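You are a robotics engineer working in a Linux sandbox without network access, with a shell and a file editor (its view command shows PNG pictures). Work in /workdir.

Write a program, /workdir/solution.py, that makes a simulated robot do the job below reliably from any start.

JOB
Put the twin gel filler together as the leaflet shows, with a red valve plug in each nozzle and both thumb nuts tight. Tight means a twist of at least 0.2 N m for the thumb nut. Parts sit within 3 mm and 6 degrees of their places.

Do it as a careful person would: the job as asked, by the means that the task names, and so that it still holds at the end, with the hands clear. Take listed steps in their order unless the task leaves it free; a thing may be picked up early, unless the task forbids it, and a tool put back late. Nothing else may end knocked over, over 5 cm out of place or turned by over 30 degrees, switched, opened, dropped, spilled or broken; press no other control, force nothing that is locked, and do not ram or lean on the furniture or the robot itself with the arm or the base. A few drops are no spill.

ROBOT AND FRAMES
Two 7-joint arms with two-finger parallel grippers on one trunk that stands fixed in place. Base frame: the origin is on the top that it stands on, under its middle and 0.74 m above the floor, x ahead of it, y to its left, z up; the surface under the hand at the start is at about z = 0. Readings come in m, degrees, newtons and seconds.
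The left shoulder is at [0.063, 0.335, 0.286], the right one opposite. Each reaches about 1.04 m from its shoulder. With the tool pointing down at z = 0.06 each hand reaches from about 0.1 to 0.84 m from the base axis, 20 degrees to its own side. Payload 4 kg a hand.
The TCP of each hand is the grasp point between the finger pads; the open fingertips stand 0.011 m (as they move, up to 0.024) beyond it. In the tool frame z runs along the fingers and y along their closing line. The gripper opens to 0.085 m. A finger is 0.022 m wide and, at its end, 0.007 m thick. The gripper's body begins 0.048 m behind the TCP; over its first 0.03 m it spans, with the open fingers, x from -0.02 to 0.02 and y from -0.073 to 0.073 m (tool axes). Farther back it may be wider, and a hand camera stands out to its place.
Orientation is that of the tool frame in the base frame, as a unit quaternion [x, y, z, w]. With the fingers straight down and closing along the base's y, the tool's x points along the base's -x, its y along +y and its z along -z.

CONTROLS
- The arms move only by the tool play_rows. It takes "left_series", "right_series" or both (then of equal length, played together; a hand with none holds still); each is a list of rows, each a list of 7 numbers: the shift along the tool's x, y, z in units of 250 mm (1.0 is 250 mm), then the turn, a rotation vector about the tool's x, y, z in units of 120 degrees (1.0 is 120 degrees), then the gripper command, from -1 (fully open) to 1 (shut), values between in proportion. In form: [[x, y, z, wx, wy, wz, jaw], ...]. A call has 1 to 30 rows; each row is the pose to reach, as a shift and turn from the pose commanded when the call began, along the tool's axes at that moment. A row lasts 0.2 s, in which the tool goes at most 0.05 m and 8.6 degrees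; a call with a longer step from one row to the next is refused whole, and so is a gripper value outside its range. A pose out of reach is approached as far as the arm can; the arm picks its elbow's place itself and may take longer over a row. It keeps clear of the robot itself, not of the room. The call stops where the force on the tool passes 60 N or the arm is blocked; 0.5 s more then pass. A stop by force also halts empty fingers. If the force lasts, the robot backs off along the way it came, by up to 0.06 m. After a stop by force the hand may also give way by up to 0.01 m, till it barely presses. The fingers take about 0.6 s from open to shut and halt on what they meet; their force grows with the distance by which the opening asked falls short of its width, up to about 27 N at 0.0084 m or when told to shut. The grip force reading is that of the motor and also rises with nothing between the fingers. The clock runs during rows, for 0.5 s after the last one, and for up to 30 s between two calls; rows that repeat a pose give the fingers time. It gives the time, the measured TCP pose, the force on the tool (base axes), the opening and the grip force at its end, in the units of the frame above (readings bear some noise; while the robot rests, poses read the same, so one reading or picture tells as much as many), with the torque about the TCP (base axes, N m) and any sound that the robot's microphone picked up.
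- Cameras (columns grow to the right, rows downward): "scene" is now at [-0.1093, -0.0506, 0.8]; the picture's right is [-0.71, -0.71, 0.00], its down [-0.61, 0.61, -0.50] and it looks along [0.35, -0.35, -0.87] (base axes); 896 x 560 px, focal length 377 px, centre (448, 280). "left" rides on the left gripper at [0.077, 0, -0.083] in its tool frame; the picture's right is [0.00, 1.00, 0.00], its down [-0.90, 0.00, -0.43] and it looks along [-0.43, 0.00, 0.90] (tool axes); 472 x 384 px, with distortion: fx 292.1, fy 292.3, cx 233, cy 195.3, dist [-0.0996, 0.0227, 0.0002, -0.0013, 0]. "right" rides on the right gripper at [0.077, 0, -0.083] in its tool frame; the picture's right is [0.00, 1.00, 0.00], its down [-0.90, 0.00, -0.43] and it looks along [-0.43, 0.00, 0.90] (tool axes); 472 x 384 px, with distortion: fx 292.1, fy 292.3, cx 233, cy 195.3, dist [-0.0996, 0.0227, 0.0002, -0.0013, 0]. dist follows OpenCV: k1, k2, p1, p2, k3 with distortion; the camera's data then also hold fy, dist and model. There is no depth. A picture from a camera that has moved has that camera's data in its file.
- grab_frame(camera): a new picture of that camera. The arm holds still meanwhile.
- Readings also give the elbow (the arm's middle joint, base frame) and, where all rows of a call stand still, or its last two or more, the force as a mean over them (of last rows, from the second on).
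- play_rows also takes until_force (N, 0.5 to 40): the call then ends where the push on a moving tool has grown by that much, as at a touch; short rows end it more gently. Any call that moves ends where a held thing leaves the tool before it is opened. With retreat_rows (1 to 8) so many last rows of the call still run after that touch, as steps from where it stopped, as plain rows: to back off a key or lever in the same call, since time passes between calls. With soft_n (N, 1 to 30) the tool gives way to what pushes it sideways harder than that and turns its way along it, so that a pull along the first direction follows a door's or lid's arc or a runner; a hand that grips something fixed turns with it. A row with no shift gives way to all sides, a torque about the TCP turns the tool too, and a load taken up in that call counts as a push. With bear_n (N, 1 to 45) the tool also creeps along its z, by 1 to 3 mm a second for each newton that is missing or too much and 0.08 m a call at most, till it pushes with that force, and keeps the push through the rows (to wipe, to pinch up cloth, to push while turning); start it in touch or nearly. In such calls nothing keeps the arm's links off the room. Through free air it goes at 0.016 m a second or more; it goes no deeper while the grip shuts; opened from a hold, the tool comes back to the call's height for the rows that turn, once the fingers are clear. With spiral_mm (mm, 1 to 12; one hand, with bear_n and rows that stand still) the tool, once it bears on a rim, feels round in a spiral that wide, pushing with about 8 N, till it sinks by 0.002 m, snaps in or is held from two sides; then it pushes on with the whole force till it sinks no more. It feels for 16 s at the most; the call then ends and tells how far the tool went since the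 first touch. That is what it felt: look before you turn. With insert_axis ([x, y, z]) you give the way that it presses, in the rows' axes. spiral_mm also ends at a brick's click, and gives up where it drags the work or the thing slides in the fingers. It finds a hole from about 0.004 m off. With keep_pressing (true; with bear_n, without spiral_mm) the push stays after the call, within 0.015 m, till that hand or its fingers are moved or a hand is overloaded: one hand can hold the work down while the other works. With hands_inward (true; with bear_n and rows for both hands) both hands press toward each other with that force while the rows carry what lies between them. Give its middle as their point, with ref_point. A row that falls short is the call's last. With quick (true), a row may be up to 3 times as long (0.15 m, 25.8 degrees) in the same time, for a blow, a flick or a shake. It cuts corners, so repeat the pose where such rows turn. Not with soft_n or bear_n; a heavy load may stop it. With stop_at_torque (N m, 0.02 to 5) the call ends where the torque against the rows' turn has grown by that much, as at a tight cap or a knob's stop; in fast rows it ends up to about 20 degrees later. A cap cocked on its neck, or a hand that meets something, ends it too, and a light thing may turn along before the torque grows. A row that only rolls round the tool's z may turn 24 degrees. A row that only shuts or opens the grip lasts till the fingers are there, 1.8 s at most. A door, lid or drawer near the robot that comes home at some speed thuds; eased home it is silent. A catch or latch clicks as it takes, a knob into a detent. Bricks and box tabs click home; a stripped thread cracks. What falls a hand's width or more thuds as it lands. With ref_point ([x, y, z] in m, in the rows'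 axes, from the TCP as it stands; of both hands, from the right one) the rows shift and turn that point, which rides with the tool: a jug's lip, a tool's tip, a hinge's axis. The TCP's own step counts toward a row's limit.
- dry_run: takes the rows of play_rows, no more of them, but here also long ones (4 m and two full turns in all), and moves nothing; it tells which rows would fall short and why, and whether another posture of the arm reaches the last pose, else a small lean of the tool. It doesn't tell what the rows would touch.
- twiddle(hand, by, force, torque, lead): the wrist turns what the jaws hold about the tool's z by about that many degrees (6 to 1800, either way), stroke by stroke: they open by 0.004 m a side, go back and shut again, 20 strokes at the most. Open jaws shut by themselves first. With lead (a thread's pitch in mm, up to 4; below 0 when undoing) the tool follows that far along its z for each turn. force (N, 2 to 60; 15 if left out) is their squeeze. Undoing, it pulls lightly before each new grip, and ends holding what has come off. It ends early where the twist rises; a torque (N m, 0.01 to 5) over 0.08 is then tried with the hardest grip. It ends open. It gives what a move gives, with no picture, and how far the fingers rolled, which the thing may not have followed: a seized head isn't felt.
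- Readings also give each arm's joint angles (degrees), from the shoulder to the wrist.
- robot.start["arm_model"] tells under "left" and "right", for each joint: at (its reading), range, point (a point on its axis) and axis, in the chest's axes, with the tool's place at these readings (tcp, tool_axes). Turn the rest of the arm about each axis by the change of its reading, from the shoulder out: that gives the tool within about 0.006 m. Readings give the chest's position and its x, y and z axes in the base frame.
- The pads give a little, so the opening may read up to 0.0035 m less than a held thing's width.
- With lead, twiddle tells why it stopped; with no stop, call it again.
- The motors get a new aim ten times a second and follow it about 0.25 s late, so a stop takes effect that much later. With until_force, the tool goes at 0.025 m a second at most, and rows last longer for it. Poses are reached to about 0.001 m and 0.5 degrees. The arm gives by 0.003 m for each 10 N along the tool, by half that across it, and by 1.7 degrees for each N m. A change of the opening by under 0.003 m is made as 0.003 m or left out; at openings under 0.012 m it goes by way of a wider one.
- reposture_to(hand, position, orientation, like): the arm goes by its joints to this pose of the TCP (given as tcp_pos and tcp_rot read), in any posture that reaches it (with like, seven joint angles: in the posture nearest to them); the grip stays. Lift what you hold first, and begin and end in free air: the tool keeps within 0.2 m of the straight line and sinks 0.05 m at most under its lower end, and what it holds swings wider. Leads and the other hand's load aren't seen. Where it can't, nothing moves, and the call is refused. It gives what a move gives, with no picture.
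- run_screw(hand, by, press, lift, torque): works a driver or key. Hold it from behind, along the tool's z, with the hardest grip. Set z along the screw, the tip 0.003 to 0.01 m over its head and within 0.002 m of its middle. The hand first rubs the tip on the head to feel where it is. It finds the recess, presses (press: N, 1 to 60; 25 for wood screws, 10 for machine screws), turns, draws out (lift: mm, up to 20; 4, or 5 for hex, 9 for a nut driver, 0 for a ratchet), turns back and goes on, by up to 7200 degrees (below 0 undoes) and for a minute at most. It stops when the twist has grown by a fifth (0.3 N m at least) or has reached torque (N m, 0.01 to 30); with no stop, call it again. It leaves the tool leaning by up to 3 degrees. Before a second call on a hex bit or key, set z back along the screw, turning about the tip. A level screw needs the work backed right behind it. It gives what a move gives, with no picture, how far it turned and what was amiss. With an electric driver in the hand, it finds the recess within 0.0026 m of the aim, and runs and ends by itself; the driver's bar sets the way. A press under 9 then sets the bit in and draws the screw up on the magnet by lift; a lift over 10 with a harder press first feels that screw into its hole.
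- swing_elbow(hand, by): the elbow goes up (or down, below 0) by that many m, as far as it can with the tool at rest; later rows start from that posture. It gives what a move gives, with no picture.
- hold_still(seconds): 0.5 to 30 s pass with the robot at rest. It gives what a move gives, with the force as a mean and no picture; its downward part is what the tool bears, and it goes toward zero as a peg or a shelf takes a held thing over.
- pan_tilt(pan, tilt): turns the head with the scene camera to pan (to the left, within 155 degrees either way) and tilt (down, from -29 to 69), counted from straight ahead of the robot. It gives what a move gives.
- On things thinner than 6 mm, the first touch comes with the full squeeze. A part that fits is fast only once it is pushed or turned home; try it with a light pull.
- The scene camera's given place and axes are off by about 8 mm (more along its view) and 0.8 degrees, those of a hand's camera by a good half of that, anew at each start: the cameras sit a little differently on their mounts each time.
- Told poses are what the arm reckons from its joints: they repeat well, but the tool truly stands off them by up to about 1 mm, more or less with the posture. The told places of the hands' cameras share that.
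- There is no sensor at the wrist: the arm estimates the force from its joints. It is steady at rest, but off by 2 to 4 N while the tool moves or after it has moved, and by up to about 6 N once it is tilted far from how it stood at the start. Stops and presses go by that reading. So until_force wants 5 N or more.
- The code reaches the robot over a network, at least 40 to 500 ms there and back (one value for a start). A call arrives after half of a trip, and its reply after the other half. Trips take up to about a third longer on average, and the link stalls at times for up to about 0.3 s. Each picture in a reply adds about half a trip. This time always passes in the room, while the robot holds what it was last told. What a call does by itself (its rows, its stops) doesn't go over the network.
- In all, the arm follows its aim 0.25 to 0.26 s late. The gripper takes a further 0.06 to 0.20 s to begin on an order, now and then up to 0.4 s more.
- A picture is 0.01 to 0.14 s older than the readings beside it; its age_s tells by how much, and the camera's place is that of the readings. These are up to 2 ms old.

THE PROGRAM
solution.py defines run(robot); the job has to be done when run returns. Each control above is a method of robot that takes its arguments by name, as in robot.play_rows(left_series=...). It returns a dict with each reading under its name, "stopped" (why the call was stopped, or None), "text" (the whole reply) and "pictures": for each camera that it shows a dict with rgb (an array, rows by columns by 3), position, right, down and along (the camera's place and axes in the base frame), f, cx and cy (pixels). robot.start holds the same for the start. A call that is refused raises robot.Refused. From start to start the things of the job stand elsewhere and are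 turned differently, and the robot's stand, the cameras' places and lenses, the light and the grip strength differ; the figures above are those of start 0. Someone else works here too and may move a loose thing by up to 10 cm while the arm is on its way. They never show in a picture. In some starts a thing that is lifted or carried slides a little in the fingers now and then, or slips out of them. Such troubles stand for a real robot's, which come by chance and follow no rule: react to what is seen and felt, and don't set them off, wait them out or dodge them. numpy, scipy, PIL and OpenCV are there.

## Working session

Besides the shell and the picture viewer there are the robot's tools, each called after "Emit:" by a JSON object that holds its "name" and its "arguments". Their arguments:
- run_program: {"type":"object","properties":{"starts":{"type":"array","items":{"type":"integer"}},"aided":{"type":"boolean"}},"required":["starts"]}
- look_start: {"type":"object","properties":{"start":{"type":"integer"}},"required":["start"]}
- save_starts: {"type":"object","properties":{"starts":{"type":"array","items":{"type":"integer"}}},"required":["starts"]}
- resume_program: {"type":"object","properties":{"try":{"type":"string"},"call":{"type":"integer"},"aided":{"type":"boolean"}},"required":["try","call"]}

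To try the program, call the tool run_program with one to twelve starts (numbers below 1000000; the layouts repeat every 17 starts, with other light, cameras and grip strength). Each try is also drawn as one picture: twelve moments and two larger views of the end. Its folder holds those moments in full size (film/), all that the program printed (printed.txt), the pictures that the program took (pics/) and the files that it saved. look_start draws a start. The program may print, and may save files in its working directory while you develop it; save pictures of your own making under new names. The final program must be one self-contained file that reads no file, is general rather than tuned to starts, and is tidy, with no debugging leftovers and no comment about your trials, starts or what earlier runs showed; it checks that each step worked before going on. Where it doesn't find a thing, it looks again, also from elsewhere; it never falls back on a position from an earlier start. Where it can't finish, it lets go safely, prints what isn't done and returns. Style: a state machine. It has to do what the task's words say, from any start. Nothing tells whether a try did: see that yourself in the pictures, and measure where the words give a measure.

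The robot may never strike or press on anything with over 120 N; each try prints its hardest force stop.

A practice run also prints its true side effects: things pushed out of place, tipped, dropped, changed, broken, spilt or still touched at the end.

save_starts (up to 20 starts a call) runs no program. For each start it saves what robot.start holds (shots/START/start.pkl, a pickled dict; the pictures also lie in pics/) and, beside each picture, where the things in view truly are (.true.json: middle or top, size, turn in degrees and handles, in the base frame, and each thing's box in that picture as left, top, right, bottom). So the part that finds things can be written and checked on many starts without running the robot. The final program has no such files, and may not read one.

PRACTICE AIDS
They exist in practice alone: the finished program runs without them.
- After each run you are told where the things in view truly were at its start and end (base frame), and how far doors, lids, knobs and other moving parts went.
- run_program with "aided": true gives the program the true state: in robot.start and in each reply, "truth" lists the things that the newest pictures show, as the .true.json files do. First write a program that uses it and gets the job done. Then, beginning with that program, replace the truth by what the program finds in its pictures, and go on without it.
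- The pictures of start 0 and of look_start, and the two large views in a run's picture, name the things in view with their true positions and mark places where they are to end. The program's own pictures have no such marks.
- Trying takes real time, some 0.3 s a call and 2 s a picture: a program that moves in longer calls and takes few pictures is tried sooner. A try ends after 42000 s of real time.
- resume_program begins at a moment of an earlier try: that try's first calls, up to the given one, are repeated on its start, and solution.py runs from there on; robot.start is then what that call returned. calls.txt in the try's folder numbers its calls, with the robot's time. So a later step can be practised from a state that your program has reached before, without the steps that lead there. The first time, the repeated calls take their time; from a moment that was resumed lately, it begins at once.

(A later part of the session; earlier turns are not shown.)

```bash
cd /workdir && ls -la . src dev && cat build.py && cat src/10_geometry.py src/20_shapes.py
```

```text
.:
total 68
drwxr-xr-x  8 agent agent  4096 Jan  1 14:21 .
drwxr-xr-x 22 root  root   4096 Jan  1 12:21 ..
-rw-r--r--  1 agent agent   250 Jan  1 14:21 build.py
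drwxr-xr-x  2 agent agent  4096 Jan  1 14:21 dev
drwxr-xr-x  2 agent agent  4096 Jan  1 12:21 pics
drwxr-xr-x  9 agent agent  4096 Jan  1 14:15 runs
drwxr-xr-x 19 agent agent  4096 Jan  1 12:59 shots
-rw-r--r--  1 agent agent 27552 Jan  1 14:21 solution.py
drwxr-xr-x  2 agent agent  4096 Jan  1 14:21 src
drwxr-xr-x  3 agent agent  4096 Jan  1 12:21 start0

dev:
total 76
drwxr-xr-x 2 agent agent  4096 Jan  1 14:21 .
drwxr-xr-x 8 agent agent  4096 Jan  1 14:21 ..
-rw-r--r-- 1 agent agent  3790 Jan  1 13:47 base.py
-rw-r--r-- 1 agent agent  3615 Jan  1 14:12 dims.py
-rw-r--r-- 1 agent agent   343 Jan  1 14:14 grip.py
-rw-r--r-- 1 agent agent 27552 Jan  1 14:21 lib.py
-rw-r--r-- 1 agent agent   278 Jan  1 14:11 m15.pkl
-rw-r--r-- 1 agent agent  1023 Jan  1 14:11 prof.py
-rw-r--r-- 1 agent agent  1359 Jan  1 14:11 sfm.py
-rw-r--r-- 1 agent agent  1158 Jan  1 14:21 t.py
-rw-r--r-- 1 agent agent 10188 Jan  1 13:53 vis.py

src:
total 44
drwxr-xr-x 2 agent agent  4096 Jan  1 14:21 .
drwxr-xr-x 8 agent agent  4096 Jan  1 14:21 ..
-rw-r--r-- 1 agent agent  2347 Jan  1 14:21 10_geometry.py
-rw-r--r-- 1 agent agent 11782 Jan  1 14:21 20_shapes.py
-rw-r--r-- 1 agent agent  8590 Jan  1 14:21 30_vision.py
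-rw-r--r-- 1 agent agent  4833 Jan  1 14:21 50_arm.py
import sys,glob
out=''.join(open(f).read() for f in sorted(glob.glob('/workdir/src/*.py')))
open('/workdir/dev/lib.py','w').write(out)
for h in sys.argv[1:]: out+='\n\n'+open(f'/workdir/dev/{h}.py').read()
open('/workdir/solution.py','w').write(out)
import itertools
from dataclasses import dataclass

import cv2
import numpy as np
from numpy.linalg import inv, norm
from scipy.spatial.transform import Rotation

# ---------------------------------------------------------------- geometry

UP = np.array([0.0, 0.0, 1.0])


def unit(v):
    v = np.asarray(v, float)
    return v / np.maximum(norm(v, axis=-1, keepdims=True), 1e-12)


def dot(a, b):
    return (a * b).sum(-1)


def wrap(angle):
    return (angle + 180) % 360 - 180


def angle_between(a, b):
    return np.degrees(np.arccos(np.clip(dot(unit(a), unit(b)), -1, 1)))


def pose(position=(0, 0, 0), axes=np.eye(3)):
    T = np.eye(4)
    T[:3, :3], T[:3, 3] = axes, position
    return T


def shift(x=0.0, y=0.0, z=0.0):
    return pose((x, y, z))


def turn(x=0.0, y=0.0, z=0.0):
    """The pose that turns by this rotation vector."""
    return pose(axes=cv2.Rodrigues(np.radians([float(x), float(y), float(z)]))[0])


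def rotation_vector(T):
    return Rotation.from_matrix(T[..., :3, :3]).as_rotvec(degrees=True)


def apply(T, points):
    return np.asarray(points, float) @ T[:3, :3].T + T[:3, 3]


def heading(v):
    return np.degrees(np.arctan2(v[1], v[0]))


def tilt(T):
    return angle_between(T[:3, 2], UP)


def swing(a, b):
    """The rotation vector of the shortest turn from direction a to direction b."""
    return unit(np.cross(a, b)) * angle_between(a, b)


def downward(yaw, lean=0.0):
    """A tool pointing down; its camera looks toward yaw, the flatter the more it leans."""
    return turn(z=yaw) @ turn(y=180) @ turn(y=-lean)


def yaw_and_lean(T):
    """A tool's orientation as a yaw of the downward tool and a swing after it."""
    lean = swing(-UP, T[:3, 2])
    return heading((turn(*-lean) @ T)[:3, 1]) - 90, lean


def glide(start, goal, step=40.0, long_way=False):
    """Tool poses from start to goal, each within one row of the one before."""
    (yaw0, lean0), (yaw1, lean1) = yaw_and_lean(start), yaw_and_lean(goal)
    sweep = wrap(yaw1 - yaw0)
    if long_way:
        sweep -= np.copysign(360, sweep)
    way = goal[:3, 3] - start[:3, 3]
    count = int(max(norm(way) / step, (abs(sweep) + norm(lean1 - lean0)) / 8)) + 1
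    return [shift(*(start[:3, 3] + way * t)) @ turn(*(lean0 + (lean1 - lean0) * t))
            @ downward(yaw0 + sweep * t) for t in np.arange(1, count + 1) / count]


# ---------------------------------------------------------------- shapes

class Shape:
    """The edges that a thing shows and the solids that it fills, in its own frame."""

    def __init__(self):
        self.points, self.tangents = np.zeros((0, 3)), np.zeros((0, 3))
        self.flanks = []
        self.solids = np.zeros((0, 8))    # middle, half size, round?, opaque?
        self.painted = []                 # corner points of the solids in the thing's colour

    def _edge(self, points, tangents):
        self.points = np.vstack([self.points, points])
        self.tangents = np.vstack([self.tangents, np.broadcast_to(tangents, points.shape)])
        return self

    def _solid(self, middle, half, is_round, opaque):
        self.solids = np.vstack([self.solids, [*middle, *half, is_round, opaque]])
        low = (self.solids[:, :3] - self.solids[:, 3:6]).min(0)
        high = (self.solids[:, :3] + self.solids[:, 3:6]).max(0)
        self.middle, self.radius = (low + high) / 2, norm(high - low) / 2

    def line(self, a, b):
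        a, b = np.array(a, float), np.array(b, float)
        count = int(np.clip(norm(b - a) / 3, 3, 40))
        return self._edge(a + np.outer((np.arange(count) + 0.5) / count, b - a), unit(b - a))

    def ring(self, r, z, x=0, y=0):
        a = np.linspace(0, 2 * np.pi, int(np.clip(3 * r, 20, 44)), endpoint=False)
        return self._edge(np.column_stack([x + r * np.cos(a), y + r * np.sin(a), z + 0 * a]),
                          np.column_stack([-np.sin(a), np.cos(a), 0 * a]))

    def frame(self, hx, hy, z, x=0, y=0, corner=0):
        for side in (-1, 1):
            self.line((x - hx + corner, y + side * hy, z), (x + hx - corner, y + side * hy, z))
            self.line((x + side * hx, y - hy + corner, z), (x + side * hx, y + hy - corner, z))
        return self

    def rod(self, r, z0, z1, x=0, y=0, foot=None, opaque=True, painted=True):
        """A round solid along z; with foot, a cone that is that wide at z0."""
        r0 = r if foot is None else foot
        self.flanks.append((x, y, r0, z0, r, z1))
        mean = (r + r0) / 2
        self._solid((x, y, (z0 + z1) / 2), (mean, mean, (z1 - z0) / 2), True, opaque)
        if painted:
            a = np.linspace(0, 2 * np.pi, 16, endpoint=False)
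            self.painted.append(np.vstack([np.column_stack([x + k * np.cos(a), y + k * np.sin(a), z + 0 * a])
                                           for k, z in ((r0, z0), (r, z1))]))
        return self

    def block(self, hx, hy, z0, z1, x=0, y=0, painted=True):
        self._solid((x, y, (z0 + z1) / 2), (hx, hy, (z1 - z0) / 2), False, True)
        if painted:
            self.painted.append(np.array(list(itertools.product((x - hx, x + hx), (y - hy, y + hy), (z0, z1)))))
        return self

    def outline(self, eye):
        """Points on the edges and on the flanks' outlines as seen from the eye, with their tangents."""
        points, tangents = [self.points], [self.tangents]
        for x, y, r0, z0, r1, z1 in self.flanks:
            away = np.hypot(eye[0] - x, eye[1] - y)
            r = r0 + (r1 - r0) * (eye[2] - z0) / (z1 - z0)
            if abs(r) >= away:
                continue
            count = int(np.clip((z1 - z0) * away / norm(eye - (x, y, z1)) / 2, 1, 16))
            for a in np.arctan2(eye[1] - y, eye[0] - x) + np.array([-1, 1]) * np.arccos(r / away):
                low = np.array([x + r0 * np.cos(a), y + r0 * np.sin(a), z0])
                high = np.array([x + r1 * np.cos(a), y + r1 * np.sin(a), z1])
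                points.append(low + np.outer((np.arange(count) + 0.5) / count, high - low))
                tangents.append(np.tile(unit(high - low), (count, 1)))
        return np.vstack(points), np.vstack(tangents)

    def hides(self, points, eye, grow):
        """Which points lie behind one of the opaque solids, these grown by so much."""
        solids = self.solids[self.solids[:, 7] > 0]
        half = solids[:, 3:6] + grow
        start = points[:, None] - solids[:, :3]
        ray = (eye - points)[:, None] + 1e-7
        t0, t1 = (-half - start) / ray, (half - start) / ray
        enter, leave = np.minimum(t0, t1).max(2), np.maximum(t0, t1).min(2)
        a, b = dot(ray[..., :2], ray[..., :2]), dot(start[..., :2], ray[..., :2])
        root = np.sqrt(np.maximum(b * b - a * (dot(start[..., :2], start[..., :2]) - half[:, 0] ** 2), 0))
        is_round = solids[:, 6] > 0
        enter = np.where(is_round, np.maximum(enter, (-b - root) / a), enter)
        leave = np.where(is_round, np.minimum(leave, (-b + root) / a), leave)
        return (np.maximum(enter, 0) < np.minimum(leave, 1)).any(1)

    def distance(self, points):
        """How far the points are from the nearest solid; below zero inside it."""
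        offset = points[:, None] - self.solids[:, :3]
        gap = np.abs(offset) - self.solids[:, 3:6]
        is_round = self.solids[:, 6] > 0
        gap[:, is_round, 0] = norm(offset[:, is_round, :2], axis=2) - self.solids[is_round, 3]
        gap[:, is_round, 1] = -np.inf
        return (norm(np.maximum(gap, 0), axis=2) + np.minimum(gap.max(2), 0)).min(1)

    def balls(self):
        """Balls (middle, radius) that roughly fill the solids."""
        out = []
        for *middle, hx, hy, hz, is_round, _ in self.solids:
            r = min(hx, hy, hz, 10)
            steps = [np.linspace(r - h, h - r, int(np.ceil((h - r) / 7)) + 1) for h in (hx, hy, hz)]
            for x, y, z in itertools.product(*steps):
                squeeze = min(1, (hx - r) / max(np.hypot(x, y), 1e-9)) if is_round else 1
                out.append([middle[0] + x * squeeze, middle[1] + y * squeeze, middle[2] + z, r])
        return np.array(out)


POST_X, BORE_X = 80, 32           # posts and barrels from the filler's middle
POST_TOP = 168
BOARD_HALF, BOARD_TOP = (360, 160), 8
BOARD_PLACES = {"base": (0, 45, 8), "nozzle plate": (-245, 35, 18), "clamp plate": (-245, -48, 18)}
SOCKETS = {"nozzle": ((310, 38), (310, 108)), "plug": ((205, -36), (165, -36))}
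LEAFLET_HALF, LEAFLET_SLOPE = (210, 148.5), 62


def base_shape():
    shape = Shape().block(100, 55, 0, 12).frame(99.2, 54.2, 12)
    for side in (-1, 1):
        x = side * POST_X
        shape.rod(8, 12, 72, x, painted=False).ring(8, 72, x)
        shape.rod(4, 72, POST_TOP, x, painted=False).ring(3.2, POST_TOP, x)
        for hx, hy, cx, cy in ((30, 2, 0, side * 32), (2, 16, side * 65, 0)):
            shape.block(hx, hy, 12, 16, cx, cy, painted=False).frame(hx, hy, 16, cx, cy).frame(hx, hy, 12, cx, cy)
    return shape


def plate_shape(post_hole, bore_hole):
    shape = Shape().block(95, 25, 0, 8).frame(95, 25, 8).frame(95, 25, 0)
    for side in (-1, 1):
        shape.ring(post_hole, 8, side * POST_X).ring(bore_hole, 8, side * BORE_X)
    return shape


def pan_shape():
    shape = Shape().block(62, 29, 0, 2).frame(61.7, 28.7, 15.5, corner=6).frame(59.3, 26.4, 15.5, corner=6)
    for side in (-1, 1):
        shape.block(62, 1.25, 0, 15.5, y=side * 27.75, painted=False)
        shape.block(1.25, 29, 0, 15.5, x=side * 60.75, painted=False)
    shape.painted = Shape().block(61, 28.5, 0, 15.5).painted
    return shape


def bar_shape():
    shape = Shape().block(55, 11, 0, 14).frame(55, 11, 14).frame(55, 11, 0)
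    return shape.ring(3.4, 14, -BORE_X).ring(3.4, 14, BORE_X)


def board_shape():
    shape = Shape().block(*BOARD_HALF, 0, BOARD_TOP).frame(*BOARD_HALF, BOARD_TOP).frame(*BOARD_HALF, 0)
    for kind, r, bore, top in (("nozzle", 13, 8.8, 36), ("plug", 7, 4.5, 22)):
        for x, y in SOCKETS[kind]:
            shape.rod(r, BOARD_TOP, top, x, y, painted=False).ring(r, top, x, y).ring(bore, top, x, y)
    return shape


SHAPES = {
    "board": board_shape(),
    "leaflet": Shape().block(*LEAFLET_HALF, -3, 0).frame(*LEAFLET_HALF, 0)
                      .block(170, 110, -120, 0, y=-30, painted=False),
    "base": base_shape(),
    "pan": pan_shape(),
    "nozzle plate": plate_shape(5.5, 9.3),
    "nozzle": Shape().rod(8, 0, 16, foot=3, painted=False).rod(8, 16, 27, painted=False)
                     .rod(21, 27, 35).ring(21, 27).ring(21, 35)
                     .rod(16.5, 35, 40.5).ring(16.3, 40.7).ring(4.6, 40.6),
    "plug": Shape().rod(3.75, 0, 12).ring(3.7, 0.3).rod(8, 12, 19.3).ring(8, 12).ring(7.7, 19.6),
    "barrel": Shape().rod(20, 0, 56, opaque=False).ring(20, 0).ring(20, 56).ring(17.8, 56),
    "piston": Shape().rod(16.5, 0, 16).ring(16.4, 0.4).ring(16.4, 15.7)
                     .rod(4, 16, 83, painted=False).rod(2.6, 83, 95, painted=False).ring(2.6, 95),
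    "clamp plate": plate_shape(6, 6),
    "nut": Shape().rod(12.5, 0, 12).ring(12.5, 0).ring(12.3, 12).ring(4.25, 12),
    "bar": bar_shape(),
}


@dataclass(eq=False)
class Body:
    """A thing and its pose in the base frame."""
    kind: str
    T: np.ndarray
    shape: Shape = None

    def __post_init__(self):
        self.shape = self.shape or SHAPES[self.kind]

    @property
    def middle(self):
        return apply(self.T, self.shape.middle)

    def hides(self, points, eye, grow=-0.4):
        back = inv(self.T)
        return self.shape.hides(apply(back, points), apply(back, eye), grow)


def clearance(poses, balls, bodies):
    """For each pose of the balls, their least distance from the bodies."""
    poses = np.asarray(poses).reshape(-1, 4, 4)
    middles = balls[:, :3] @ poses[:, :3, :3].transpose(0, 2, 1) + poses[:, None, :3, 3]
    radii = np.broadcast_to(balls[:, 3], middles.shape[:2])
    gaps = np.full(radii.shape, 60.0)
    for body in bodies:
        near = norm(middles - body.middle, axis=2) < body.shape.radius + radii + 30
        if near.any():
            found = body.shape.distance(apply(inv(body.T), middles[near])) - radii[near]
            gaps[near] = np.minimum(gaps[near], found)
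    return gaps.min(1)


def fingertip(opening):
    """How far the fingertips stand beyond the TCP."""
    return np.sqrt(57.1 ** 2 - (opening / 2 - 5) ** 2) - 32.9


def gripper_balls(opening):
    """Balls that fill the gripper, its camera and the wrist, in the tool frame."""
    tip, half = fingertip(opening), opening / 2
    knuckle = np.array([55 + 0.13 * opening, -63 - 0.29 * opening])
    finger = [(x, half + 3.75, tip - z, 3.75) for x in (-7.25, 0, 7.25) for z in (3.75, 12, 22, 32)]
    finger += [(x, half + y, tip, 0) for x in (-11, 11) for y in (0.5, 7)]
    finger += [(x, half + 6.5, tip - z, 6) for x in (-5, 5) for z in (13, 24, 35)]
    finger += [(x, half + y, tip - 51, 9) for x in (-7, 7) for y in (10, 22)]
    for t in (0.3, 0.65, 1):
        link = (1 - t) * np.array([half + 9, tip - 48]) + t * np.array([16, -85])
        finger += [(x, *link, 6) for x in (-13.5, 13.5)]
        finger.append((0, *((1 - t) * np.array([half + 24, tip - 48]) + t * knuckle), 10))
    body = [(0, y, -90, 16) for y in (-28, 0, 28)]
    body += [(28 * np.cos(a), 28 * np.sin(a), -111, 10) for a in np.arange(8) * np.pi / 4]
    body += [(0, 0, z, 39 if z > -200 else 47) for z in (-140, -175, -215, -260, -310)]
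    body += [(-46, y, z, 8) for y in (-10, 0, 10) for z in (-91, -103, -114)]
    body += [(x, 0, z, 11) for x, z in ((68, -101), (83, -93), (87, -106), (52, -118))]
    body += [(57, y, -158, 20) for y in (-30, 0, 30)]
    return np.array(finger + [(x, -y, z, r) for x, y, z, r in finger] + body)


def finger_shape(opening):
    """The fingers as blocks in the tool frame, for what they hide from the hand's camera."""
    tip, half, shape = fingertip(opening), opening / 2, Shape()
    for side in (-1, 1):
        shape.block(11, 3.75, tip - 38, tip, y=side * (half + 3.75))
        shape.block(11, 6.5, tip - 42, tip - 7, y=side * (half + 6.5))
        shape.block(18, 17, tip - 62, tip - 38, y=side * (half + 14))
        shape.block(20, 36, -90, tip - 55, y=side * 36)
    return shape
```

```bash
cd /workdir && cat src/30_vision.py src/50_arm.py && cat dev/t.py dev/base.py
```

```text
# ---------------------------------------------------------------- pictures

class Camera:
    """What is learnt about a camera: how it truly sits on its mount, and how it shows the board's grey."""

    def __init__(self):
        self.mount = np.eye(4)
        self.grey = None


class View:
    """A picture with the camera that took it, and the fingers that stood in its way."""

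    def __init__(self, picture, camera):
        self.camera = camera
        self.image = cv2.GaussianBlur(picture["rgb"].astype(np.float32), (0, 0), 0.7)
        self.size = np.array(self.image.shape[1::-1])
        self.focus = np.array([picture["f"], picture.get("fy", picture["f"])])
        self.centre = np.array([picture["cx"], picture["cy"]])
        self.lens = np.array(picture.get("dist", np.zeros(5)), float)
        axes = np.column_stack([picture["right"], picture["down"], picture["along"]])
        self.told = pose(1000 * np.asarray(picture["position"]), Rotation.from_matrix(axes).as_matrix())
        self.fingers = None
        self._hues = None

    @property
    def T(self):
        return self.told @ self.camera.mount

    @property
    def eye(self):
        return self.T[:3, 3]

    @property
    def hues(self):
        """Logarithms of red to green, green to blue and brightness, all zero on the camera's grey."""
        if self._hues is None:
            grey = self.camera.grey
            if grey is None:
                dull = np.ptp(self.image, axis=2) < 0.25 * self.image.max(2)
                grey = np.median(self.image[dull], axis=0)
            r, g, b = np.log((cv2.GaussianBlur(self.image, (0, 0), 0.8) + 6) / (grey + 6)).transpose(2, 0, 1)
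            self._hues = np.dstack([r - g, g - b, (r + g + b) / 3]).astype(np.float32)
        return self._hues

    def forget_hues(self):
        self._hues = None

    def project(self, points):
        T = self.T
        local = (points - T[:3, 3]) @ T[:3, :3]
        xy = local[..., :2] / np.maximum(local[..., 2:], 1)
        xy /= np.maximum(norm(xy, axis=-1, keepdims=True) / 1.7, 1)
        x, y, r2 = xy[..., 0], xy[..., 1], dot(xy, xy)
        k1, k2, p1, p2, k3 = self.lens
        k = 1 + r2 * (k1 + r2 * (k2 + r2 * k3))
        bent = [x * k + 2 * p1 * x * y + p2 * (r2 + 2 * x * x), y * k + p1 * (r2 + 2 * y * y) + 2 * p2 * x * y]
        return np.stack(bent, -1) * self.focus + self.centre

    def on_plane(self, pixels, height):
        """Where the pixels' rays meet the level plane at that height."""
        K = np.array([[self.focus[0], 0, self.centre[0]], [0, self.focus[1], self.centre[1]], [0, 0, 1]])
        xy = cv2.undistortPoints(np.asarray(pixels, float).reshape(-1, 1, 2), K, self.lens)[:, 0]
        rays = np.column_stack([xy, np.ones(len(xy))]) @ self.T[:3, :3].T
        return self.eye + rays * ((height - self.eye[2]) / np.minimum(rays[:, 2], -1e-3))[:, None]

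    def inside(self, pixels, border=4):
        return ((pixels > border) & (pixels < self.size - 1 - border)).all(-1)

    def sees(self, points, bodies=()):
        """Which points are in the picture and hidden neither by the fingers nor by the bodies."""
        eye = self.eye
        seen = self.inside(self.project(points))
        if not seen.any():
            return seen
        middle = points[seen].mean(0)
        reach = norm(points[seen] - middle, axis=1).max()
        sight = eye - middle
        for body in [*bodies, *([self.fingers] if self.fingers else [])]:
            offset = body.middle - middle
            if norm(offset - sight * np.clip(offset @ sight / (sight @ sight), 0, 1)) < reach + body.shape.radius:
                seen[seen] = ~body.hides(points[seen], eye, 1.5 if body is self.fingers else -0.4)
        return seen


def sample(image, pixels):
    return cv2.remap(image, pixels.astype(np.float32), None, cv2.INTER_LINEAR, borderMode=cv2.BORDER_REPLICATE)


def visible_edges(view, body, others):
    """The body's edge points in sight, their pixels and the edges' normals in the picture."""
    points, tangents = body.shape.outline(apply(inv(body.T), view.eye))
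    points, tangents = apply(body.T, points), tangents @ body.T[:3, :3].T
    seen = view.sees(points, {body, *others})
    points, tangents = points[seen], tangents[seen]
    pixels = view.project(points)
    along = unit(view.project(points + 0.1 * tangents) - pixels)
    return points, pixels, np.column_stack([-along[:, 1], along[:, 0]])


def nearest_edges(image, pixels, normals, spread):
    """Along each normal, the offset of the likeliest edge within about spread pixels, and its weight."""
    step = max(0.5, spread / 4)
    offsets = np.arange(-12, 13) * step
    across = pixels[:, None] + offsets[:, None] * normals[:, None]
    aside = normals[:, None, ::-1] * (-1, 1)
    profile = sum(sample(image, across + k * aside) for k in (-1, 0, 1)).reshape(len(pixels), len(offsets), -1) / 3
    slope = norm(profile[:, 2:] - profile[:, :-2], axis=2) / (2 * min(step, 1.5))
    before, here, after = slope[:, :-2], slope[:, 1:-1], slope[:, 2:]
    offsets = offsets[2:-2]
    peaks = here * ((here >= before) & (here > after))
    best = np.arange(len(pixels)), (np.sqrt(peaks) * np.exp(-0.5 * (offsets / spread) ** 2)).argmax(1)
    bend = np.minimum(before[best] - 2 * here[best] + after[best], -1e-6)
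    offset = offsets[best[1]] + step * np.clip(0.5 * (before[best] - after[best]) / bend, -1, 1)
    return offset, peaks[best] ** 2 / (peaks[best] ** 2 + 25)


def edge_equations(view, body, others, spread, image):
    """Per edge point: the point, its pixel's motion across the edge per mm, its offset and its weight."""
    points, pixels, normals = visible_edges(view, body, others)
    if not len(points):
        return None
    motion = np.column_stack([dot(view.project(points + 0.1 * e) - pixels, normals) * 10 for e in np.eye(3)])
    return (points, motion, *nearest_edges(image(view), pixels, normals, spread))


def twist_columns(points, motion, frame):
    """The pixels' motion for a shift (mm) and a turn (degrees) of the points in that frame."""
    axes = frame[:3, :3]
    return np.hstack([motion @ axes, np.radians(np.cross(points - frame[:3, 3], motion) @ axes)])


def refine(slack, views, others=(), spreads=(3, 2, 1.5, 1.2), axes=np.eye(3), camera=None,
           image=lambda view: view.image):
    """Move bodies till their edges lie on those in the views.

    slack maps each body to how far it may be off, as three shifts and three turns along the given axes.
    With a camera, its place on its mount is fitted too.
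    """
    bodies = list(slack)
    prior = np.concatenate([slack[body] for body in bodies] + ([(8, 8, 8, 1, 1, 1)] if camera else []))
    stiffness = 1 / np.maximum(prior, 1e-4) ** 2
    moved = np.zeros(len(prior))
    for spread in spreads:
        frames = [pose(body.middle, axes) for body in bodies]
        rows = []
        for view, (k, body) in itertools.product(views, enumerate(bodies)):
            found = edge_equations(view, body, [*bodies, *others], spread, image)
            if found:
                points, motion, offset, weight = found
                columns = np.zeros((len(points), len(prior)))
                columns[:, 6 * k:6 * k + 6] = twist_columns(points, motion, frames[k])
                if camera:
                    columns[:, -6:] = -twist_columns(points, motion, view.T)
                rows.append((columns, offset, weight))
        if not rows:
            return
        columns, offset, weight = (np.concatenate(part) for part in zip(*rows))
        step = np.zeros(len(prior))
        for scale in np.array([1.5, 1, 0.7, 0.5, 0.4, 0.4]) * spread:
            weighted = columns.T * (weight / (1 + ((offset - columns @ step) / scale) ** 2) / spread ** 2)
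            step = np.linalg.solve(weighted @ columns + np.diag(stiffness), weighted @ offset - stiffness * moved)
        moved += step
        for body, frame, twist in zip(bodies, frames, step.reshape(-1, 6)):
            body.T = frame @ shift(*twist[:3]) @ turn(*twist[3:]) @ inv(frame) @ body.T
        if camera:
            camera.mount = camera.mount @ shift(*step[-6:-3]) @ turn(*step[-3:])


def edge_match(body, views, others=()):
    """The share of the body's visible edges that the views show, 0 to 1."""
    hits = []
    for view in views:
        _, pixels, normals = visible_edges(view, body, others)
        if len(pixels):
            offset, weight = nearest_edges(view.image, pixels, normals, 1.2)
            hits.append(weight * np.exp(-0.5 * (offset / 0.8) ** 2))
    return np.concatenate(hits).mean() if hits else 0.0


# ---------------------------------------------------------------- the arm

TOLD_MOUNT = shift(77, 0, -83.5) @ turn(y=-25.5) @ turn(z=90)    # the hand's camera in the tool frame
FULLY_OPEN = 85.3


class Arm:
    """One arm: where its tool is, what it can reach, and its calls to the robot."""

    def __init__(self, robot, side):
        self.robot, self.side = robot, side
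        self.camera = Camera()
        model = robot.start["arm_model"][side]
        joints = 1000 * np.array([*model["point"], model["tcp"]])
        self.shoulder = joints[1] + 1000 * np.array(robot.start["chest position"])
        self.upper_arm, self.forearm, self.hand = (norm(joints[k + 2] - joints[k]) for k in (1, 3, 5))
        self.bias = np.zeros(3)           # from the noisy TCP reading to the camera's steadier one
        self.asked = FULLY_OPEN
        self._read(robot.start)
        self.T = self.reading

    def _read(self, reply):
        axes = Rotation.from_quat(reply[f"{self.side}_tcp_rot"]).as_matrix()
        self.reading = pose(1000 * np.array(reply[f"{self.side}_tcp_pos"]) + self.bias, axes)
        self.opening = 1000 * reply[f"{self.side}_gripper_width"]
        self.joints = np.array(reply[f"{self.side}_joint angles"])
        self.force = np.array(reply[f"{self.side}_contact_force"])
        self.torque = np.array(reply[f"{self.side}_torque"])
        self.reply = reply

    def call(self, control, **arguments):
        """Run a control that moves the arm by itself; true if nothing stopped it."""
        self._read(getattr(self.robot, control)(hand=self.side, **arguments))
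        self.T = self.reading
        return not self.reply["stopped"]

    def look(self):
        view = View(self.robot.grab_frame(camera=self.side)["pictures"][self.side], self.camera)
        self.T = view.told @ inv(TOLD_MOUNT)
        view.fingers = Body("fingers", self.T, finger_shape(self.opening))
        drift = 0.25 * (self.T[:3, 3] - self.reading[:3, 3])
        self.bias = self.bias + drift
        self.reading = shift(*drift) @ self.reading
        return view

    def rows(self, poses):
        steps = inv(self.T) @ np.array(poses)
        jaw = np.clip(1 - 2 * self.asked / FULLY_OPEN, -1, 1)
        return np.column_stack([steps[:, :3, 3] / 250, rotation_vector(steps) / 120, np.full(len(steps), jaw)])

    def play(self, poses, **options):
        """Go through the poses; true if the tool came to the last one."""
        while poses:
            rows = self.rows(poses[:30])
            too_far = np.flatnonzero(norm(rows[:, 3:6], axis=1) > 160 / 120)
            count = too_far[0] if len(too_far) else len(rows)
            self._read(self.robot.play_rows(**{f"{self.side}_series": rows[:count].tolist()}, **options))
            self.T, poses = poses[count - 1], poses[count:]
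            miss = inv(self.T) @ self.reading
            if self.reply["stopped"] or norm(miss[:3, 3]) > 4 or norm(rotation_vector(miss)) > 2.5:
                self.T = self.reading
                return False
        return True

    def move(self, goal, speed=200, **options):
        """Go straight to the pose, at no more than that many mm a second."""
        return self.play(glide(self.T, goal, speed / 5), **options)

    def grip(self, opening):
        self.asked = opening
        self.play([self.T])

    def posture(self, poses):
        """With the elbow up: the bends of elbow and wrist, the wrist's roll, and the twist of the forearm and tool together."""
        poses = np.asarray(poses).reshape(-1, 4, 4)
        x, y, z, position = (poses[:, :3, k] for k in range(4))
        reach = position - self.hand * z - self.shoulder
        span, out = norm(reach, axis=1, keepdims=True), unit(reach)
        along = (self.upper_arm ** 2 - self.forearm ** 2 + span ** 2) / (2 * span)
        upper = out * along + unit(UP - out * out[:, 2:]) * np.sqrt(np.maximum(self.upper_arm ** 2 - along ** 2, 0))
        fore, hinge = unit(reach - upper), unit(np.cross(UP, out))
        roll = np.degrees(np.arctan2(dot(fore, y), dot(fore, x)))
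        straightened = y - (fore + z) * (dot(y, fore) / (1 + dot(z, fore)))[:, None]
        twist = np.degrees(np.arctan2(dot(straightened, np.cross(hinge, fore)), -dot(straightened, hinge)))
        elbow = np.where(span[:, 0] < self.upper_arm + self.forearm, angle_between(upper, fore), 0)
        return elbow, angle_between(fore, z), roll, twist

    def ease(self, poses):
        """By how many degrees the poses keep the joints from their limits; below zero out of reach."""
        elbow, wrist, roll, twist = self.posture(poses)
        plain = (wrist > 20) & (np.abs(wrap(twist - roll)) < 80)
        turning = np.where(plain, 172 - np.abs(roll), 110 - np.abs(twist))
        return np.minimum.reduce([(elbow - 10) / 2, 2 * (144 - elbow), 116 - wrist, turning / 4])


import sys,pickle,glob,json; sys.path.insert(0,'/workdir/dev')
from lib import *
class R_: pass
def fake(i):
    r=R_(); r.start=pickle.load(open(f'/workdir/shots/{i}/start.pkl','rb')); return r
def save(path,ims,cols=None):
    cols=cols or len(ims); h=max(i.shape[0] for i in ims); w=max(i.shape[1] for i in ims)
    W=np.zeros((h*((len(ims)+cols-1)//cols),w*cols,3),np.uint8)
    for k,i in enumerate(ims):
        if i.ndim==2: i=np.dstack([i]*3)
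        W[(k//cols)*h:(k//cols)*h+i.shape[0],(k%cols)*w:(k%cols)*w+i.shape[1]]=np.clip(i,0,255)
    cv2.imwrite(path,W[...,::-1])
def draw(v,bodies,scale=1,others=(),box=None,col=(0,255,0)):
    im=cv2.resize(v.image.astype(np.uint8),None,fx=scale,fy=scale,interpolation=cv2.INTER_CUBIC); pts=[]
    for b in bodies:
        uv=visible_edges(v,b,[*bodies,*others])[1]; pts.append(uv)
        for p in uv: cv2.circle(im,tuple(np.round((p+0.5)*scale-0.5).astype(int)),0 if scale<3 else 1,col,-1)
    if box:
        c=v.project(bodies[0].middle)*scale
        x0=int(np.clip(c[0]-box/2,0,max(0,im.shape[1]-box))); y0=int(np.clip(c[1]-box/2,0,max(0,im.shape[0]-box))); im=im[y0:y0+box,x0:x0+box]
    return im
import numpy as np, pickle, time
from scipy.spatial.transform import Rotation as Rot
from PIL import Image
UP=np.array([0,0,1.0])
def unit(v):
    v=np.asarray(v,float); return v/np.linalg.norm(v)
def frame(z,y):
    z=unit(z); y=np.asarray(y,float); y=unit(y-z*(y@z)); return np.column_stack([np.cross(y,z),y,z])
def turn(v): return Rot.from_rotvec(v,degrees=True).as_matrix()
def down(yaw,lean=0):
    a=np.radians(yaw); return frame([0,0,-1],[-np.sin(a),np.cos(a),0])@turn([0,-lean,0])
def wrap(a): return (a+180)%360-180
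def split(R):
    ax=np.cross(-UP,R[:,2]); s=np.linalg.norm(ax)
    sw=ax/max(s,1e-9)*np.degrees(np.arctan2(s,-R[2,2]))
    y=turn(-sw)@R[:,1]
    return np.degrees(np.arctan2(-y[0],y[1])),sw
CAM_P=np.array([0.077,0,-0.083]); CAM_R=np.column_stack([[0,1,0],unit([-0.9029,0,-0.43]),unit([-0.43,0,0.9029])])
class Arm:
    def __init__(s,robot,side):
        s.r=robot; s.side=side; s.upd(robot.start); s.jaw=-1
        m=robot.start['arm_model'][side]; P=np.array(m['point'])+robot.start['chest position']
        s.S=P[1]; s.L1=np.linalg.norm(P[3]-P[1]); s.L2=np.linalg.norm(P[5]-P[3]); s.L3=np.linalg.norm(np.array(m['point'][5])-m['tcp'])
    def upd(s,o):
        s.o=o; s.p=np.array(o[s.side+'_tcp_pos']); s.R=Rot.from_quat(o[s.side+'_tcp_rot']).as_matrix()
        s.q=o[s.side+'_joint angles']; s.w=o[s.side+'_gripper_width']; s.F=np.array(o[s.side+'_contact_force']); s.E=np.array(o[s.side+'_elbow'])
        return o
    def ik(s,p,R):
        W=p-R[:,2]*s.L3; d=np.linalg.norm(W-s.S); u=(W-s.S)/d
        c=(d*d-s.L1**2-s.L2**2)/(2*s.L1*s.L2); q4=np.degrees(np.arccos(np.clip(c,-1,1)))
        a=(s.L1**2-s.L2**2+d*d)/(2*d); E=s.S+u*a+unit(UP-u*u[2])*np.sqrt(max(s.L1**2-a*a,0))
        f=R.T@unit(W-E); q6=np.degrees(np.arccos(f[2])); roll=np.degrees(np.arctan2(f[1],f[0]))
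        return q4,q6,roll,E
    def path(s,p,R,step=0.04,astep=8.0):
        y0,s0=split(s.R); y1,s1=split(R); best=None
        for dy in (wrap(y1-y0),wrap(y1-y0)-360*np.sign(wrap(y1-y0))):
            n=int(max(1,np.ceil(np.linalg.norm(p-s.p)/step),np.ceil(np.hypot(dy,np.linalg.norm(s1-s0))*1.03/astep)))
            P=[(s.p+(p-s.p)*t,turn(s0+(s1-s0)*t)@down(y0+dy*t)) for t in np.arange(1,n+1)/n]
            r=np.unwrap([s.ik(*x)[2] for x in [(s.p,s.R)]+P],period=360)
            q7=s.q[6]*(1 if s.side=='right' else -1)+r-r[0]
            m=np.abs(q7[1:]).max()
            if m<168: return P
            if best is None or m<best[0]: best=(m,P)
        print('!! wrist limit',best[0]); return best[1]
    def play(s,P,**kw):
        while P:
            rows=[]
            for p,R in P[:30]:
                w=Rot.from_matrix(s.R.T@R).as_rotvec(degrees=True)
                if rows and np.linalg.norm(w)>168: break
                rows.append([*map(float,s.R.T@(p-s.p)/0.25),*map(float,w/120),float(s.jaw)])
            P=P[len(rows):]
            o=s.upd(s.r.play_rows(**{s.side+'_series':rows},**kw))
            if o['stopped']: break
        return o
    def go(s,p,R=None,jaw=None,step=0.04,**kw):
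        p=np.asarray(p,float); R=s.R if R is None else R
        if jaw is not None: s.jaw=jaw
        o=s.play(s.path(p,R,step),**kw)
        k=s.ik(p,R)
        print('go',np.round(p,4),'err',np.round((s.p-p)*1000,1),round(np.degrees(Rot.from_matrix(s.R.T@R).magnitude()),2),s.q,'ik',np.round(k[:3]),'dE',round(k[3][2]-s.E[2],3),'F',s.F,o['stopped'])
        return o
    def elbow_up(s):
        o=s.upd(s.r.swing_elbow(hand=s.side,by=0.3)); print('swing',s.q,o['text'][:300])
    def snap(s,name,cam=None):
        cam=cam or s.side
        o=s.r.grab_frame(camera=cam); pic=o['pictures'][cam]
        pickle.dump(dict(pic=pic,truth=o.get('truth'),p=s.p,R=s.R,w=s.w),open(name+'.pkl','wb'))
        Image.fromarray(pic['rgb']).save(name+'.png')
        return pic
```

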